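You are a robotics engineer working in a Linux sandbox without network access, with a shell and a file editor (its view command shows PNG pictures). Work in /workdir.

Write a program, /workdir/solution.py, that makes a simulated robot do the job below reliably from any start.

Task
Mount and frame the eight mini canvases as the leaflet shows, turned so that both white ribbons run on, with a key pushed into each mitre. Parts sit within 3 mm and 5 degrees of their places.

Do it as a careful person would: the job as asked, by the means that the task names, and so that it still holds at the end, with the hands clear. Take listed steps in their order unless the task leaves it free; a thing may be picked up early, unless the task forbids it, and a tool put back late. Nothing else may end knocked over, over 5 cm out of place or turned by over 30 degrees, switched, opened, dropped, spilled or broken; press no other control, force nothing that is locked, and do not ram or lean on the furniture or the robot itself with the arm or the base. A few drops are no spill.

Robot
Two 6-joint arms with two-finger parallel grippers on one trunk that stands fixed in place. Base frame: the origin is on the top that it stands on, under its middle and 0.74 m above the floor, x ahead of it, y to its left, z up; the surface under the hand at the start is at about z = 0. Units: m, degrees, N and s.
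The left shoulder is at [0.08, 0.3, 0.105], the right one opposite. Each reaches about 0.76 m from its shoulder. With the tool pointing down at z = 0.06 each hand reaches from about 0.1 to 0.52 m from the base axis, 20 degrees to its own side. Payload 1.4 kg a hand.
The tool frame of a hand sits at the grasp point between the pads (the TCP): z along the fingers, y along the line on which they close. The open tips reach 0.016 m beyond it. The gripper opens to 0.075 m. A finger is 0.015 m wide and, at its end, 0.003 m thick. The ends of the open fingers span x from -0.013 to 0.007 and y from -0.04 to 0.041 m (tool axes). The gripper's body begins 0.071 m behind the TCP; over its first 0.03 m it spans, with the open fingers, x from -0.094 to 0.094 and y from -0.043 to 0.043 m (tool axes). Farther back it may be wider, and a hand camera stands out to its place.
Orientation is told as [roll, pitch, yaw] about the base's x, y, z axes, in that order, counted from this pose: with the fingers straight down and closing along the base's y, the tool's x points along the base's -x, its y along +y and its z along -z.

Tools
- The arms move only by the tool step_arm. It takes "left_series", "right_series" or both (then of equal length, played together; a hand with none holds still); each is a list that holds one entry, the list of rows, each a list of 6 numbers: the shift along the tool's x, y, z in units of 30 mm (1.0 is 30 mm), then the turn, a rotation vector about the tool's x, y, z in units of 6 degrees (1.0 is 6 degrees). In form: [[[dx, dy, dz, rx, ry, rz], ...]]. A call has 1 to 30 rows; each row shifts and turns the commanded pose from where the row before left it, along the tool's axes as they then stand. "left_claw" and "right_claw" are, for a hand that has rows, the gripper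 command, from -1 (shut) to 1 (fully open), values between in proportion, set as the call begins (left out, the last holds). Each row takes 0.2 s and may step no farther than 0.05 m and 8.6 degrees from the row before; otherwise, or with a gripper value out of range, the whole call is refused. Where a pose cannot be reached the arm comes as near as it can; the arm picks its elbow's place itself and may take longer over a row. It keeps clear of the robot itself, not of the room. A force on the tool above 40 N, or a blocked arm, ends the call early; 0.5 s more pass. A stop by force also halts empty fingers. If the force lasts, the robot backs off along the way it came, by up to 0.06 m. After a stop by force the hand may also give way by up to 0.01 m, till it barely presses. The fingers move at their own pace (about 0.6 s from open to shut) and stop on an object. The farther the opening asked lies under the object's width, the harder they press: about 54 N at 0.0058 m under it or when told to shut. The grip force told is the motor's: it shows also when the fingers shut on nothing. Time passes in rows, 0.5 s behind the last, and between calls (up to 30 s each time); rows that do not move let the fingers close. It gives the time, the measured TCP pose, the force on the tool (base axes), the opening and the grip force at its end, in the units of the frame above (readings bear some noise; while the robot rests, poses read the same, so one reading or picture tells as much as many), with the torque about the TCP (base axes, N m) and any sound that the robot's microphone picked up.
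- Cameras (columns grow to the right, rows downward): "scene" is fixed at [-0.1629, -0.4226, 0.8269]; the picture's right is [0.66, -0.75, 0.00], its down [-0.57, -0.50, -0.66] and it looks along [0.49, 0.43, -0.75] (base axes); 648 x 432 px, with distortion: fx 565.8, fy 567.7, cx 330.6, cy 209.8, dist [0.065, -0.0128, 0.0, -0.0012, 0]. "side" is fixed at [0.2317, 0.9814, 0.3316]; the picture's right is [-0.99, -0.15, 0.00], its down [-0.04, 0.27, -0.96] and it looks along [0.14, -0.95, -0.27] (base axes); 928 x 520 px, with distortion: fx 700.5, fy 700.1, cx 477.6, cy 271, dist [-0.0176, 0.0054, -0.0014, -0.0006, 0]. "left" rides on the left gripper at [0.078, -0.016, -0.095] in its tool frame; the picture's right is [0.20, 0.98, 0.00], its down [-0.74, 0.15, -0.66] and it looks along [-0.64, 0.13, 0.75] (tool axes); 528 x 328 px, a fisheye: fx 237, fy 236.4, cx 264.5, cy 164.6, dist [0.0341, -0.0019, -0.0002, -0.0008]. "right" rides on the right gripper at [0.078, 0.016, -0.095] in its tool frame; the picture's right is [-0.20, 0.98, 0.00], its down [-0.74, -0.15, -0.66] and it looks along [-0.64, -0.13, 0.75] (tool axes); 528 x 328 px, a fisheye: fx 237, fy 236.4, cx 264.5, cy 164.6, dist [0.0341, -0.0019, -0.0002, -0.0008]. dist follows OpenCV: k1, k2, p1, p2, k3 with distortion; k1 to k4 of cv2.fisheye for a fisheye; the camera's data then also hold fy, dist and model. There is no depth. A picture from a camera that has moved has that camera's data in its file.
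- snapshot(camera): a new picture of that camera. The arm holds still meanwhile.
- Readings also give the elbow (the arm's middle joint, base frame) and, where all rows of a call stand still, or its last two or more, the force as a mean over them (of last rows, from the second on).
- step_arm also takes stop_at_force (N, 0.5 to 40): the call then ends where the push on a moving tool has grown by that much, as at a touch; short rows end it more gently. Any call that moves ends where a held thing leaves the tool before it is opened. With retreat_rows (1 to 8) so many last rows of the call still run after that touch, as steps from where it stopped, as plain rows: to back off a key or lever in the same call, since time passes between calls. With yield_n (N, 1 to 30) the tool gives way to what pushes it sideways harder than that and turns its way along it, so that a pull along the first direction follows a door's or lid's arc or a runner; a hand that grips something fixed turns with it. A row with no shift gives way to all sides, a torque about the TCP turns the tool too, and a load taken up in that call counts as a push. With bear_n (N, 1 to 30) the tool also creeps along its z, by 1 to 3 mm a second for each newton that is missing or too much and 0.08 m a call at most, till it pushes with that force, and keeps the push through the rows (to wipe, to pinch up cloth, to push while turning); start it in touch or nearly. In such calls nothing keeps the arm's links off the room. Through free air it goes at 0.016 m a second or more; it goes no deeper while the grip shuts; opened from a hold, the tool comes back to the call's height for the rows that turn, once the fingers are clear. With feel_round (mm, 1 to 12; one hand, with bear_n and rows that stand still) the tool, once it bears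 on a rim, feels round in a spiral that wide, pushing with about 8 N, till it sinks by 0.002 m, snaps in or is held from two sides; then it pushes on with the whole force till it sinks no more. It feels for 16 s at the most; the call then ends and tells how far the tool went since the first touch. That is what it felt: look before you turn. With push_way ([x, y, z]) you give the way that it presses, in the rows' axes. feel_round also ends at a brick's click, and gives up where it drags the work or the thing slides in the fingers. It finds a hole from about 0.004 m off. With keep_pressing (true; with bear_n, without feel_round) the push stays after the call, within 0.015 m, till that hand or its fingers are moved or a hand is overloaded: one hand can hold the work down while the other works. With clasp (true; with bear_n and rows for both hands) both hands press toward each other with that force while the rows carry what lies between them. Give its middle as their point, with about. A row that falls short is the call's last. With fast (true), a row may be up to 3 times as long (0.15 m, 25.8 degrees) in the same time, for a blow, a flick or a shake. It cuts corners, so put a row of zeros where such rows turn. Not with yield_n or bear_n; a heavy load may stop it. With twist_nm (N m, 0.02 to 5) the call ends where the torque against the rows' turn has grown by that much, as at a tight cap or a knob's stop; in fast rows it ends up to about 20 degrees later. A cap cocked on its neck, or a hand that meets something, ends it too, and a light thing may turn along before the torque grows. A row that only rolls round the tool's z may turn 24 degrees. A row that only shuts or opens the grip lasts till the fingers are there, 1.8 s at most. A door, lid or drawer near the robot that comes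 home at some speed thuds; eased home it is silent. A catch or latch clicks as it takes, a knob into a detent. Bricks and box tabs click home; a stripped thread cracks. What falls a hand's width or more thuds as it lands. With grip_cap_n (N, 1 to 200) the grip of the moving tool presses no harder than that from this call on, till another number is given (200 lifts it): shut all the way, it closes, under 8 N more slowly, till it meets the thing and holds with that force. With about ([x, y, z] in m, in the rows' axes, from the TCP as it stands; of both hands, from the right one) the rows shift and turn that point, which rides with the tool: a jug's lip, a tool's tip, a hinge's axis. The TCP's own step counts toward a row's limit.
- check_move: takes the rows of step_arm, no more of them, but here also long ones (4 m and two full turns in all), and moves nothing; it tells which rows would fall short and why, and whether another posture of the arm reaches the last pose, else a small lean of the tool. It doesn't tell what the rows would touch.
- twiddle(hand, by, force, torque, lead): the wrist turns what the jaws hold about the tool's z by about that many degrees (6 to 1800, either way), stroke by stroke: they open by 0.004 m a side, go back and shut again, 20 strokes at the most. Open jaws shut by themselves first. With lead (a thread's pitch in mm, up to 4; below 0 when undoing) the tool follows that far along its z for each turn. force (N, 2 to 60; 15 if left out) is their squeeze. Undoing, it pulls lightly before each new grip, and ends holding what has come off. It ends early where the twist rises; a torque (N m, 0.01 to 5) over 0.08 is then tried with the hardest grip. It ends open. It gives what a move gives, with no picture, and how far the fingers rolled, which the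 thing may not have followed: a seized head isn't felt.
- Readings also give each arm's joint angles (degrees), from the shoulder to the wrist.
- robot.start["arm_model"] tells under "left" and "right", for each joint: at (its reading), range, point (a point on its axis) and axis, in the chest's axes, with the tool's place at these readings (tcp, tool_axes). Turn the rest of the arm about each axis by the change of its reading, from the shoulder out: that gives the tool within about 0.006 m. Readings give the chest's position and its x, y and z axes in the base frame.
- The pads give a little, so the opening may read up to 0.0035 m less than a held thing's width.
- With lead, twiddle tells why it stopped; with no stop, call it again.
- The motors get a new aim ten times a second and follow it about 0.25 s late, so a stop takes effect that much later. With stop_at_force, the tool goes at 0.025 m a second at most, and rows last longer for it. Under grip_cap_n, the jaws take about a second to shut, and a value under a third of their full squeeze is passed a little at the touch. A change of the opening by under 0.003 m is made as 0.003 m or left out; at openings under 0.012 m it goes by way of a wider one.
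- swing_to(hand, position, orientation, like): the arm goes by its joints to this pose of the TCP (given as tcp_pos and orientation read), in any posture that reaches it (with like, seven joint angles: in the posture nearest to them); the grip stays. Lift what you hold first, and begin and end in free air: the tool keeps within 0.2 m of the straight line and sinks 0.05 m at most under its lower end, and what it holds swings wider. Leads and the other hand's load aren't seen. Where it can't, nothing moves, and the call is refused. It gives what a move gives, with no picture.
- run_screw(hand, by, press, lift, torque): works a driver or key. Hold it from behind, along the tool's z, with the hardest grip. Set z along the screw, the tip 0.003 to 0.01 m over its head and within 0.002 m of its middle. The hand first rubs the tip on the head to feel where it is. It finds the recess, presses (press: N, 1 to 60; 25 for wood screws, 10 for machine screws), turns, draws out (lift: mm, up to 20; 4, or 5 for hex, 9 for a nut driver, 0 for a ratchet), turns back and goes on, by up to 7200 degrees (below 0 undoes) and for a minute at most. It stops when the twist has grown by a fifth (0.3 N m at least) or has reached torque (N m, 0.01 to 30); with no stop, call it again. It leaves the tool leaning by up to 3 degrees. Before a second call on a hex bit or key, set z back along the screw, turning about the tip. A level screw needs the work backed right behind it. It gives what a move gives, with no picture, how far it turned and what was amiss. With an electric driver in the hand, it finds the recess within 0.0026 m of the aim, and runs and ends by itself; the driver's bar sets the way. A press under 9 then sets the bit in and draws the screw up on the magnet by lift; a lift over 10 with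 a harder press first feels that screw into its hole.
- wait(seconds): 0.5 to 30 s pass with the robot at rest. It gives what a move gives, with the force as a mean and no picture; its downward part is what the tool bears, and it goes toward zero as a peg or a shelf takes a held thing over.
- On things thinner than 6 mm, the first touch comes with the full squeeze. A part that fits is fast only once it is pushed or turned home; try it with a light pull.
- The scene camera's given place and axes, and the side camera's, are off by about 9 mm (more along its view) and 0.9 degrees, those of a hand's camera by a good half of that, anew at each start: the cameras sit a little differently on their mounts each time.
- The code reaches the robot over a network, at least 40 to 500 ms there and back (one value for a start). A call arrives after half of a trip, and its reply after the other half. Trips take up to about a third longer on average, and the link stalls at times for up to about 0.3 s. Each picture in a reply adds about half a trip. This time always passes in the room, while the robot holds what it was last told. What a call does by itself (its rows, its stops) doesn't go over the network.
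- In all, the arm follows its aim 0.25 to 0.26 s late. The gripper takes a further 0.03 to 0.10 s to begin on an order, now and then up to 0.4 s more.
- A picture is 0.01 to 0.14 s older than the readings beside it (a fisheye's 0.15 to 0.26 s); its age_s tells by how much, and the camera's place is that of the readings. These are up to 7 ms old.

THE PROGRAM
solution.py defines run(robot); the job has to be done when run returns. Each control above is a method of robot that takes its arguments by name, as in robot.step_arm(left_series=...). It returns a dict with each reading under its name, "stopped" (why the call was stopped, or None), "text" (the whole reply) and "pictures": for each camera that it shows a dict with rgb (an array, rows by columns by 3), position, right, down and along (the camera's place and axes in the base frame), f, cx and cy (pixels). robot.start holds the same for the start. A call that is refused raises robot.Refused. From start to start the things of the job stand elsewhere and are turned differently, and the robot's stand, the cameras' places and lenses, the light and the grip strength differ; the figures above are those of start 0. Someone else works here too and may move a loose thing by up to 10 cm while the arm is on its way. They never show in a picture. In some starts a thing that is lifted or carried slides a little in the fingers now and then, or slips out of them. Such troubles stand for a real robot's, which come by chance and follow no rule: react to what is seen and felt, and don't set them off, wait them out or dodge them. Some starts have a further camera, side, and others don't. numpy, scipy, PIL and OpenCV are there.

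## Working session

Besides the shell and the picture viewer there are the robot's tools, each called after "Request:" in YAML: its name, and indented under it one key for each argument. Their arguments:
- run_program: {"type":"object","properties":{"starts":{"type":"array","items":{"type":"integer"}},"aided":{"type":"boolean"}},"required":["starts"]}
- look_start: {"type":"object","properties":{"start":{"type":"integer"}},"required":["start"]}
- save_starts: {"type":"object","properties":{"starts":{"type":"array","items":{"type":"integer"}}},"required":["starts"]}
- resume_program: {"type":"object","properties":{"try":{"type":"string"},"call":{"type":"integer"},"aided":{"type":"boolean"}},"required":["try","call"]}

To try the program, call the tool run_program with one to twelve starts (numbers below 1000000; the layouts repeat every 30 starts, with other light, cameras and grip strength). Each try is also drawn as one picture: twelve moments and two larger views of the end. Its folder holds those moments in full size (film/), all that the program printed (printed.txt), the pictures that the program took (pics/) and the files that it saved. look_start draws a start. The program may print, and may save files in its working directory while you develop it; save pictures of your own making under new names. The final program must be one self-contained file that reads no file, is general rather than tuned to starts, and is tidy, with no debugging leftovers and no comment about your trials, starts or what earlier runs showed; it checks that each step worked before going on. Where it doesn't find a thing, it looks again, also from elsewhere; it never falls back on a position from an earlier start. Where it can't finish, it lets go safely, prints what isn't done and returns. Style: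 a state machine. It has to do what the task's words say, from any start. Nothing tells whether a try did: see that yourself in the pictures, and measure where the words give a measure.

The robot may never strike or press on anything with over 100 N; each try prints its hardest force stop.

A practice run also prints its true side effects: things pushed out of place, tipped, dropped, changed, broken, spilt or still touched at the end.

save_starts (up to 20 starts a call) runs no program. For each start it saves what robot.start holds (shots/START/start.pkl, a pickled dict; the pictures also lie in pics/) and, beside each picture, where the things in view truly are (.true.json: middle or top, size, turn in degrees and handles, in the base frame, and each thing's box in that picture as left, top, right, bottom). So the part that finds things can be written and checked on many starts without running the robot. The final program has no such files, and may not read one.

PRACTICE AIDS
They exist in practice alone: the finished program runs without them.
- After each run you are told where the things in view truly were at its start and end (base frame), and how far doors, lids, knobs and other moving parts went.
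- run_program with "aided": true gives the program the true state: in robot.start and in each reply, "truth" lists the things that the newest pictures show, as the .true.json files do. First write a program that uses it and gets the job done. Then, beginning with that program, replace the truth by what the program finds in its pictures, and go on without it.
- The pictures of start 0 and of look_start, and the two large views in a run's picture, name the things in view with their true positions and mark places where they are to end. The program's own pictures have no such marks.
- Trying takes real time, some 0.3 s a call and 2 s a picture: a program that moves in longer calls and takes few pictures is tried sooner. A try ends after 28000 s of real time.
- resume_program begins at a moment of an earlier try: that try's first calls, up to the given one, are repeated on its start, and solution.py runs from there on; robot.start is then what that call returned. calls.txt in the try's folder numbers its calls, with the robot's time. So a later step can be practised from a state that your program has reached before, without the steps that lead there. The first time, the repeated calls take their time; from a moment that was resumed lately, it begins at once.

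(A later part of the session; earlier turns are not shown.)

```bash
cd /workdir && ls && ls dev && wc -l src/* && cat dev/build.py && cat dev/hooks.py
```

```text
dev
pics
runs
shots
solution.py
src
start0
truth_tab.py
v
b1.py
b2.py
b3.py
b4.py
ba.py
base0.py
base1.py
bf.py
boards.pkl
brief.py
build.py
bundle.py
c1.py
cal.pkl
cal.py
calls.py
col.pkl
col.py
col2.py
conf.py
dep.py
dep2.py
desc.py
det.py
drops.py
e1.py
e2.py
e3.py
e4.py
e5.py
e6.py
ed.py
f1.py
fa.py
fake.py
feas.py
ff.py
finger.pkl
fol.py
fp.py
fv.py
gone.py
hard.py
harness.py
held.py
hooks.py
keyf.py
kin0.py
lag.npy
layouts.py
leaf.py
leaf2.py
leaf3.py
m.py
near.py
nud.py
ov.py
over.py
p1.py
p2.py
plot.py
poses.pkl
q1.py
q2.py
q3.py
q4.py
replay.py
resume.py
roll.py
rough.py
sc.pkl
sc.py
sc2.py
sc3.py
sc4.py
sc5.py
scenes.py
scp.pkl
shots.py
sim.py
slot.py
snap.py
states.py
t1.py
t2.py
t3.py
t4.py
t5.py
t6.py
t7.py
t8.py
views.pkl
vis.py
why.py
x1.py
x2.py
x3.py
x4.py
x5.py
xcommon.py
y1.py
   110 src/a_geometry.py
    76 src/b_kinematics.py
   375 src/c_vision.py
   164 src/d_shapes.py
   192 src/e_arm.py
    75 src/f_belief.py
   137 src/g_scene.py
   306 src/h_planner.py
   117 src/i_hands.py
   208 src/j_views.py
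   210 src/k_finder.py
   477 src/l_job.py
  2447 total
"""build.py [experiment.py] : solution.py = src + harness (+ experiment); build.py final : src only"""
import sys,glob,pickle,json
sys.path.insert(0,'/workdir/dev')
src=''.join(open(f).read().rstrip('\n')+'\n\n\n' for f in sorted(glob.glob('/workdir/src/*.py'))).rstrip('\n')+'\n'
if sys.argv[1:]!=['final']:
    if len(sys.argv)>1:
        from layouts import layout,BY
        tab={}
        for s in range(30):
            st=pickle.load(open(f'/workdir/shots/{s}/start.pkl','rb'))
            tab[tuple(st['pictures']['scene']['position'])]=(s,BY[s],[(t['name'].replace(' mini','').replace(' frame','').replace('bow-tie ',''),*t['centre'][:2],t['yaw']) for t in layout(s)])
        src+='\nTABLE='+repr(tab)+'\n'+open('/workdir/dev/xcommon.py').read()+open(sys.argv[1]).read()
    else: src+='\n_main=run\n'+open('/workdir/dev/hooks.py').read()
    src+=open('/workdir/dev/harness.py').read()
open('/workdir/solution.py','w').write(src); compile(src,'solution.py','exec')
import time as _t0
def _wrap(cls,name,after):
    old=getattr(cls,name)
    def f(self,*a,**k):
        t=_t0.process_time()
        try: r=old(self,*a,**k)
        except Interrupted as e:
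            LOG('!!',name,type(e).__name__,str(e)[:150]); raise
        after(self,r,_t0.process_time()-t,*a,**k); return r
    f.__name__=name; setattr(cls,name,f)
def _P(T): return 'none' if T is None else '(%.3f %.3f %.3f y%.0f t%.0f)'%(*T[:3,3],np.arctan2(T[1,0],T[0,0])/DEG,tilt_of(T)/DEG)
def _state(name):
    def after(j,r,dt):
        nx=getattr(r,'__name__',None); x=''
        if name in('choose','bring') and j.carry and j.carry.arm and nx in('approach','aim','set_down','bring'):
            c=j.carry; x='%s %s %s cost %.2f pitch %.0f %s %s sb%d'%(j.part.name,_P(j.part.place()),c.arm.name,c.cost,np.degrees(np.arccos(np.clip(-c.grip[2,2],-1,1))),'STAGE' if c.seat is None else 'seat',_P(c.goal),j.part.setbacks)+(' roll%d'%j.part.roll if j.part.roll else '')
        if name in('approach','descend') and j.part.pose is not None: x=MMD(to_vector(inv(j.grip_pose())@j.arm.tool()))
        if name=='grip': x=j.arm.opening
        if name in('aim','press','release') and j.part.pose is not None: x='%s m%d n%d %s'%(MMD(j.seat_error()),j.misses,_N[0],j.arm.force); _N[0]=0
        if name=='search' and nx=='search': x='missing '+','.join(p.name[:4] for p in j.scene.parts if p.pose is None)
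        if name=='find_board': x=_P(j.scene.board.pose)
        if name=='inspect': x=' '.join('%s%.1f/%.1f'%(p.name[:2],np.linalg.norm(e[:3])*1e3,np.linalg.norm(e[3:])/DEG) for p in j.scene.parts if p.seat is not None for e in [to_vector(inv(j.scene.board.pose@p.seat)@p.pose)])
        if not(name=='search' and nx=='choose'): LOG(name,'->',nx,x,'(%.0fs)'%dt if dt>8 else '')
    _wrap(Job,name,after)
_N=[0]
for _n in 'wake find_board calibrate search choose examine approach descend grip lift bring set_down aim press release inspect recover'.split(): _state(_n)
_wrap(Arm,'nudge',lambda *a:_N.__setitem__(0,_N[0]+1))
_wrap(Scene,'recheck',lambda s,r,dt,arm,pic,p,l: r and LOG('   MOVED',p.name,'held' if p.holder else _P(p.pose),MMD(to_vector(p.pose)) if p.holder else ''))
_wrap(Job,'lose',lambda s,r,dt,p,fallen=False: LOG('   LOST',p.name,fallen))
_wrap(Finder,'find',lambda s,r,dt,fallen=False: r and LOG('   found',s.part.name,_P(s.part.pose),'fallen roll %d'%s.part.roll if fallen else ''))
_wrap(Finder,'slot_votes',lambda s,r,dt: r and LOG('   slot',s.part.name,'roll',s.part.roll,'%.1f+%.1f'%(s.part.slot_votes,r)))
```

```bash
cd /workdir && cat src/l_job.py
```

```text
# --------------------------------------------------------------------------------------
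# The job, as a state machine: each state is a method that returns the next one
# --------------------------------------------------------------------------------------

# The height over its seat at which a part may first touch, how closely it is aimed,
# and how far the shoulder then dips it.
ENTRY = {"canvas": (0.0083, 0.0006, 0.0045), "short bar": (0.017, 0.0005, 0.0045),
         "long bar": (0.020, 0.0005, 0.008), "key": (0.010, 0.0003, 0.0045)}
AIM_OFFSETS = np.array([(0, 0), (0, 0), (0, 0.7), (0, -0.7), (0.6, 0), (-0.6, 0)]) * MM
AIM_HEIGHT = 0.0045
SEAT_PLAY = spread((0.25, 0.25, 0.05), (0.02, 0.02, 0.08))  # how far a push may shift the board and what is on it
EASY = 1.5  # the cost of a carry beyond which a detour is weighed
HARD = 2.5  # and beyond which awkward grips are
SLOT_LOOKS, MOST_SETBACKS, MOST_STATES = 4, 12, 2000


class Job:
    """`part` is the part being dealt with, `carry` the plan for it and `stage` the kind of part whose turn it is."""

    def __init__(self, robot):
        self.scene = Scene(robot)
        self.survey = self.part = self.carry = None
        self.stage, self.looks_left, self.misses = "canvas", 14, 0
        self.dropped = set()

    def run(self):
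        state = self.wake
        for _ in range(MOST_STATES):
            try:
                state = state()
            except Interrupted:
                state = self.recover
            if state is None:
                break
        self.finish()

    @property
    def arm(self):
        return self.carry.arm

    # Getting to know the room

    def wake(self):
        scene = self.scene
        for arm in scene.arms:
            mounted = scene.find_mount(arm, Picture(scene.robot.start["pictures"][arm.name]))
            arm.resume()
            park(scene, arm)
            if not mounted:
                arm.set_fingers(FULL_OPENING)
                scene.find_mount(arm, scene.snapshot(arm))
        self.survey = Survey(scene)
        return self.find_board

    def find_board(self):
        scene, survey = self.scene, self.survey
        for looks in range(24):
            if looks % 8 == 0:
                survey.want(np.array([0.33, 0]), 0.25)
            arm = survey.move_on(scene.arms)
            view = View(scene, arm, scene.snapshot(arm))
            T, score = view.guess_board()
            if score > 0.55:
                scene.board.assume(T, lying(15, 4))
                if scene.observe(arm, view.picture, [scene.board], least=0.55):
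                    return self.calibrate
                scene.board.pose = None
            survey.note(view)
            if score > 0.45:
                survey.want(T[:3, 3], 0.1)
        return None

    def calibrate(self):
        """Each hand looks at the board, which ties the arms' true poses to it."""
        for arm in sorted(self.scene.arms, key=lambda arm: -abs(arm.q - PARKED).max()):
            self.survey.wanted[:] = 0
            self.survey.want(self.scene.board.pose[:3, 3], 0.1)
            self.take_in(self.survey.move_on([arm]))
        self.survey.want(self.scene.board.pose[:3, 3], 0.35)
        return self.search

    def search(self):
        if not self.looks_left or all(part.pose is not None for part in self.scene.parts):
            return self.choose
        self.looks_left -= 1
        self.take_in(self.survey.move_on(self.scene.arms))
        return self.search

    def take_in(self, arm, doubted=()):
        """Takes a picture, forgets the parts that are not where they were, and finds unknown ones.

        Gives the parts that the picture confirms. Those that are `doubted` are checked more closely.
        """
        scene, picture = self.scene, self.scene.snapshot(arm)
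        for part, leeway in doubted:
            scene.recheck(arm, picture, part, leeway)
        seen = set(scene.observe(arm, picture, scene.nearby(arm, 0.3)))
        view = View(scene, arm, picture)
        for part, _ in doubted:
            if part.seat is None and not Finder(view, part).agrees():
                seen.discard(part)
            elif part not in seen:
                seen.update(scene.observe(arm, picture, [part], least=0.25))
        for part in scene.nearby(arm, 0.3)[1:]:
            part.absences = 0 if part in seen else part.absences + Finder(view, part).is_gone()
            if part.absences > (0 if part.seat is None else 2):
                self.lose(part)
        for part in reversed(scene.parts):
            if part.pose is None and Finder(view, part).find(part in self.dropped):
                seen.add(part)
            if part in seen and part in self.dropped and part.material == "bar" and part.slot_votes < 3:
                part.slot_votes += Finder(view, part).slot_votes()
                if part.slot_votes < (-0.5 if part.seat is None else -2.5):
                    part.turn_over()
        self.survey.note(view)
        self.survey.note_leaflet(view)
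        return seen

    def lose(self, part, fallen=False):
        """Forgets where a part is, and calls for a search round its last place.

        One that has fallen may be mistaken for others of its kind, or may have knocked them over.
        """
        self.survey.want(self.scene.board.pose[:3, 3], 0.35, 0.02)
        self.survey.want(part.place()[:3, 3], 0.08)
        if fallen or part.seat is not None or part.setbacks > 1:
            self.dropped.update(other for other in self.scene.parts if other.name == part.name)
        if part.holder:
            part.holder.load = None
        part.pose = part.holder = part.seat = None
        part.absences = part.slot_votes = 0
        part.slot_looks = SLOT_LOOKS * (part in self.dropped and part.material == "bar")
        self.looks_left = 8

    # Deciding what to do next

    def free_seats(self, part):
        """The seats that no other part has been put on or lies on."""
        board = self.scene.board.pose
        taken = [(other.pose if other.seat is None else board @ other.seat)[:3, 3] for other in self.scene.parts
                 if other.name == part.name and other is not part and other.pose is not None]
        return [seat for seat in seats(part.kind, part.colour)
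                if all(np.linalg.norm((board @ seat)[:3, 3] - p) > 0.015 for p in taken)]

    def plan(self, part, detour=False):
        """The easiest carry for a part: to a seat or, where that is hard or a detour is asked for, to a free spot."""
        spots = functools.cache(lambda: self.survey.free_spots(part))
        for awkward in (False, True):
            planner = Planner(self.scene, part, self.free_seats(part), awkward)
            carry = planner.direct()
            if detour or carry.cost > EASY + part.detours:
                staged = planner.by_way_of(*spots())
                carry = staged if detour or staged.cost + part.detours < carry.cost else carry
            if part.holder or carry.cost < HARD - 0.5 * part.setbacks:
                break
        return carry

    def choose(self):
        """Canvases, then bars, then keys. Within a stage, what lies on other things is first, then what is easiest."""
        todo = [part for part in self.scene.parts if part.seat is None]
        if not todo or todo[0].kind != self.stage:
            return self.inspect
        todo = [part for part in todo if part.kind == self.stage and part.setbacks < MOST_SETBACKS]
        if not todo:
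            return None
        missing = [part for part in todo if part.pose is None and part in self.dropped and part.setbacks < 4]
        known = [part for part in todo if part.pose is not None and not missing]
        known.sort(key=lambda part: (lies_flat(part.pose) or part.setbacks > 5,
                                     Planner(self.scene, part, self.free_seats(part)).direct().cost + part.setbacks))
        for self.part in known:
            if self.part.slot_looks and self.part.slot_votes < 0.9:
                return self.examine
            self.carry = self.plan(self.part)
            if np.isfinite(self.carry.cost):
                return self.approach
        for part in missing or todo:
            part.setbacks += 3
            if part.pose is not None:
                self.lose(part)
            elif part.setbacks > 3:
                self.dropped.add(part)
                part.slot_looks = SLOT_LOOKS * (part.material == "bar")
        self.survey.want(self.scene.board.pose[:3, 3], 0.45, 0.3)
        self.looks_left = 12
        return self.search

    def examine(self):
        """Only the slots in its ends tell which way up a dropped bar lies."""
        part = self.part
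        part.slot_looks -= 1
        self.survey.wanted[:] = 0
        self.survey.want(apply(part.pose, ((-1) ** part.slot_looks * (part.size[0] - 0.015), 0, 0)), 0.02)
        self.take_in(self.survey.move_on(self.scene.arms))
        return self.search if part.pose is None else self.choose

    # Taking a part

    def grip_pose(self):
        return self.part.pose @ self.carry.grip

    def clearance(self, opening):
        """How much room the hand has on its way down to the part."""
        q = self.arm.joints(pick_poses(self.grip_pose()))
        return -1 if np.isnan(q).any() else Room(self.scene, self.arm, [self.part]).gaps(q, opening).min()

    def approach(self):
        """Goes over the part and makes sure that it is still there."""
        scene, arm, part, planned = self.scene, self.arm, self.part, self.part.pose
        park(scene, scene.other(arm))
        arm.resume()
        opening = grip_width(part, self.carry.grip) + PICK_GAP
        if self.clearance(opening) < 0.004:
            opening += NARROW_GAP - PICK_GAP
        travel(scene, arm, arm.joints(pick_poses(self.grip_pose())[0]), opening)
        scene.belief.loosen(part, FALLEN / 9 if planned[2, 3] > 0.002 else lying(1, 1))
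        if part not in self.take_in(arm, [(part, lying(6, 0.8 / part.size[0] ** 0.7))]):
            part.setbacks += 1
            if part.pose is not None:
                self.lose(part)
            return self.search
        change = to_vector(inv(planned) @ part.pose)
        if max(np.linalg.norm(change[:3]) / 0.012, np.linalg.norm(change[3:]) / (8 * DEG)) > 1 \
                or self.clearance(opening) < TIGHT_GAP / 2:
            part.setbacks += 1
            return self.choose
        return self.descend

    def descend(self):
        """Brings the open fingers round the part, in two steps where there is little room."""
        scene, arm, part = self.scene, self.arm, self.part
        if self.clearance(grip_width(part, self.carry.grip) + PICK_GAP) < 0.006:
            arm.glide(self.grip_pose() @ shift(z=-0.02), 0.4)
            look(scene, arm)
        _, near, there = pick_poses(self.grip_pose())
        arm.follow(np.vstack([arm.line(near), arm.line(there, near)]), 0.4)
        tolerance = np.array((2, 3, 1.5) if part.kind == "key" else (3, 3, 2)) * MM
        for tries in range(4):
            scene.belief.loosen(part, lying(0.5, 0.5))
            if part not in self.take_in(arm, [(part, lying(3, 0.4 / part.size[0] ** 0.7))]):
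                break
            error = to_vector(inv(self.grip_pose()) @ arm.tool())
            if (abs(error[:3]) < tolerance * (1 + tries * (0.3 if self.carry.seat is None else 0.1))).all():
                return self.grip
            arm.glide(self.grip_pose() @ shift(*-0.3 * error[:3]), 0.25, free=False)
        part.setbacks += 1
        self.rise(arm)
        return self.search

    def grip(self):
        arm, part = self.arm, self.part
        opening = arm.opening
        most = grip_width(part, self.carry.grip)
        least = most if is_square(part, self.carry.grip) else 0.55 * min(most, 2 * part.size[1])
        arm.set_fingers(0)
        if not least - 0.0025 < arm.opening + PAD_GIVE < most + 0.0025:
            arm.set_fingers(opening)
            self.rise(arm)
            self.scene.belief.loosen(part, lying(4, 4))
            part.setbacks += 1
            return self.choose
        attach(arm, part)
        self.misses = 0
        return self.lift

    def rise(self, arm, height=0.05):
        """Goes straight up or, where the arm is too short for that, back along the fingers."""
        try:
            arm.glide(shift(z=height) @ arm.tool(), 0.4, free=False)
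        except NoWay:
            arm.glide(arm.tool() @ shift(z=-height), 0.4, free=False)

    def lift(self):
        if self.carry.seat is not None and miss(self.part, self.seat_error()) < 0.002:
            return self.press
        self.rise(self.arm)
        look(self.scene, self.arm)
        return self.bring

    # Bringing it to its place

    def bring(self):
        """Carries the part over its goal, planned anew for the way it sits in the fingers."""
        scene, part = self.scene, self.part
        arm, carry = part.holder, self.plan(part, detour=self.misses >= len(AIM_OFFSETS))
        if not np.isfinite(carry.cost):
            part.setbacks += 1
            self.put_down(arm)
            return self.search
        self.carry, held = carry, part.pose
        travel(scene, arm, arm.joints(place_poses(carry.goal @ inv(held))[0]))
        look(scene, arm)
        if np.linalg.norm(to_vector(inv(held) @ part.pose) / np.repeat((0.003, 4 * DEG), 3)) > 1:
            return self.bring
        return self.set_down if carry.seat is None else self.aim

    def set_down(self):
        """Leaves the part on a free spot, to be taken again with a better grip or by the other hand.

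        One that is tilted there tips over its lowest edge once the fingers are drawn back.
        """
        arm, part, goal = self.arm, self.part, self.carry.goal
        near, there = (shift(z=z - SPOT_HEIGHT) @ goal @ inv(part.pose) for z in (0.012, -0.0015))
        arm.follow(np.vstack([arm.line(near), arm.line(there, near)]), 0.3, free=False)
        T, way, (_, half, height) = part.place(), int(np.sign(goal[2, 1].round(3))), part.size
        self.let_go(arm)
        T = flat(*apply(T, (0, -way * half, 0))[:2], np.arctan2(T[1, 0], T[0, 0])) @ shift(y=-way * height / 2)
        part.lay(part.roll + way)
        part.assume(T, lying(4, 2))
        part.detours = 0 if way else part.detours + 1
        part.setbacks += part.detours > 2
        if way:
            part.slot_votes, part.slot_looks = 2 * (part.roll % 2), SLOT_LOOKS * (part.material == "bar")
            arm.glide(arm.tool() @ shift(z=-0.03), 0.2, free=False)
        self.rise(arm)
        self.take_in(arm)
        return self.search if part.pose is None else self.choose

    def let_go(self, arm):
        part, opening = arm.load, arm.load_width + RELEASE_GAP
        detach(arm, spread(0.5, 0.5))
        arm.set_fingers(opening)
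        return part

    def put_down(self, arm):
        """Lowers a part that can go nowhere till it rests on what is under it."""
        part = arm.load
        points = np.vstack(skin(part.shape, 150)[:2])
        T = resting(part.place()[None].copy(), points, Room(self.scene, arm).low)[0]
        with contextlib.suppress(Interrupted):
            arm.glide(T @ inv(part.pose), 0.3, free=False)
        if arm.load:
            self.let_go(arm)
            self.lose(part, fallen=True)
        self.rise(arm)

    # Putting it on

    def seat_pose(self, part, seat):
        """Where a seat is. A key's goes with the two bars that form its slot."""
        T = self.scene.board.pose @ seat
        bars = [bar for bar in self.scene.parts if part.kind == "key" and bar.material == "bar"
                and bar.seat is not None and box_distance(T[None, :3, 3], [bar.box()])[0] < 0.01]
        shifts = [to_vector(inv(T) @ bar.pose @ inv(bar.seat) @ seat) for bar in bars]
        return T @ from_vector(np.mean(shifts, 0)) if bars else T

    def seat_error(self):
        return to_vector(inv(self.seat_pose(self.part, self.carry.seat)) @ self.part.place())

    def aim(self):
        """Holds the part just over its seat, corrects by sight till it would land right, and dips it."""
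        arm, part = self.arm, self.part
        touch, tolerance, depth = ENTRY[part.kind]

        def target():
            return self.seat_pose(part, self.carry.seat) @ shift(*AIM_OFFSETS[self.misses], touch)

        arm.follow(np.vstack([arm.line(target() @ shift(z=0.016) @ inv(part.pose)), above(arm, target(), AIM_HEIGHT)]), 0.25)
        arm.resume()
        for nudges in range(10):
            look(self.scene, arm)
            error, rates, angle = landing(arm, target())
            height = (inv(target()) @ part.place())[2, 3]
            if miss(part, error) < tolerance * (1 + nudges / 10) or nudges == 9:
                break
            change = best_nudge(part, error, rates)
            change[1] = -0.3 * DEG * (height < 0.002)
            arm.nudge(change)
        dip(arm, angle * (height + depth) / height if height > 0.001 else DEG)
        look(self.scene, arm, YIELD)
        return self.press

    def press(self):
        """Pushes the part home, gently till it has entered. One that does not give is lifted and aimed anew."""
        scene, arm, part = self.scene, self.arm, self.part
        touch, _, depth = ENTRY[part.kind]
        entered = touch - depth + 0.0027
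        for pushes in range(4):
            height = self.seat_error()[2]
            if height > entered and pushes:
                break
            goal = height - 0.009 if height > entered else -0.003 * (pushes + 1)
            arm.glide(self.seat_pose(part, self.carry.seat) @ shift(z=goal) @ inv(part.pose), 0.15, free=False)
            for body in scene.known():
                if body is scene.board or body.seat is not None:
                    scene.belief.loosen(body, SEAT_PLAY / 4)
            look(scene, arm, YIELD)
            if goal < 0 and self.seat_error()[2] < 0.0012 + 0.0004 * pushes:
                return self.release
        if part.kind == "key" and not self.misses and self.seat_error()[2] > entered:
            correct_distance(arm, touch - 0.6 * MM - self.seat_error()[2])
        self.misses += 1
        self.rise(arm, touch + 0.008 - self.seat_error()[2])
        if self.misses % 3:
            return self.aim
        part.setbacks += 1
        self.rise(arm, 0.025)
        return self.bring

    def release(self):
        arm, part = self.arm, self.part
        self.let_go(arm)
        part.seat = self.carry.seat
        self.rise(arm, PLACE_HOVER)
        self.check_seats(arm, [part])
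        return self.search if part.pose is None else self.choose

    # Checking

    def check_seats(self, arm, parts):
        """Gives the parts that a look confirms. One that is seen off its seat twice running has to be done again."""
        seen = self.take_in(arm, [(part, spread(2, 0.25 / part.size[0] ** 0.7)) for part in parts])
        for part in [part for part in parts if part in seen and part.seat is not None]:
            seat = self.seat_pose(part, part.seat)
            error = to_vector(inv(seat) @ part.pose)
            off = np.linalg.norm(error[:3]) > 0.0025 or np.linalg.norm(error[3:]) > 4 * DEG
            part.doubts = off * (part.doubts + 1)
            if part.doubts == 1:
                part.assume(seat, spread(0.5, 0.5), self.scene.board)
                seen.discard(part)
            elif part.doubts:
                part.seat, part.doubts = None, 0
                part.setbacks += 2
        return seen

    def inspect(self):
        """After each stage, all that has been put on is looked over."""
        scene = self.scene
        unseen = {part for part in scene.parts if part.seat is not None}
        for looks in range(6):
            if unseen and (looks < 4 or any(part.doubts for part in unseen)):
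                self.survey.wanted[:] = 0
                for part in unseen:
                    self.survey.want(part.pose[:3, 3], 0.03)
                unseen -= self.check_seats(self.survey.move_on(scene.arms), unseen)
                unseen = {part for part in unseen if part.seat is not None}
        todo = [part for part in scene.parts if part.seat is None]
        if not todo:
            return None
        self.stage = todo[0].kind
        return self.choose

    # When a move has been cut short

    def recover(self):
        """Finds out whether the part is still held, gets the hand clear, and goes on from there."""
        scene = self.scene
        for arm in scene.arms:
            arm.resume()
        if self.survey is None or scene.board.pose is None:
            self.looks_left -= 1
            return None if self.looks_left < 0 else self.find_board if self.survey else self.wake
        if self.part:
            self.part.setbacks += 1
        for arm in scene.arms:
            if arm.has_dropped():
                self.lose(arm.load, fallen=True)
            if arm.tool()[2, 3] < 0.07:
                with contextlib.suppress(Interrupted):
                    self.rise(arm, 0.04)
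            if arm.load and arm.load.setbacks < MOST_SETBACKS:
                return self.bring
            if arm.load:
                self.put_down(arm)
        return self.search

    def finish(self):
        for arm in self.scene.arms:
            with contextlib.suppress(Interrupted):
                if arm.load:
                    self.put_down(arm)
                park(self.scene, arm)
        left = [part.name for part in self.scene.parts if part.seat is None]
        print("Not done: " + ", ".join(left) if left else "All canvases, bars and keys are in place.")


def run(robot):
    Job(robot).run()
```

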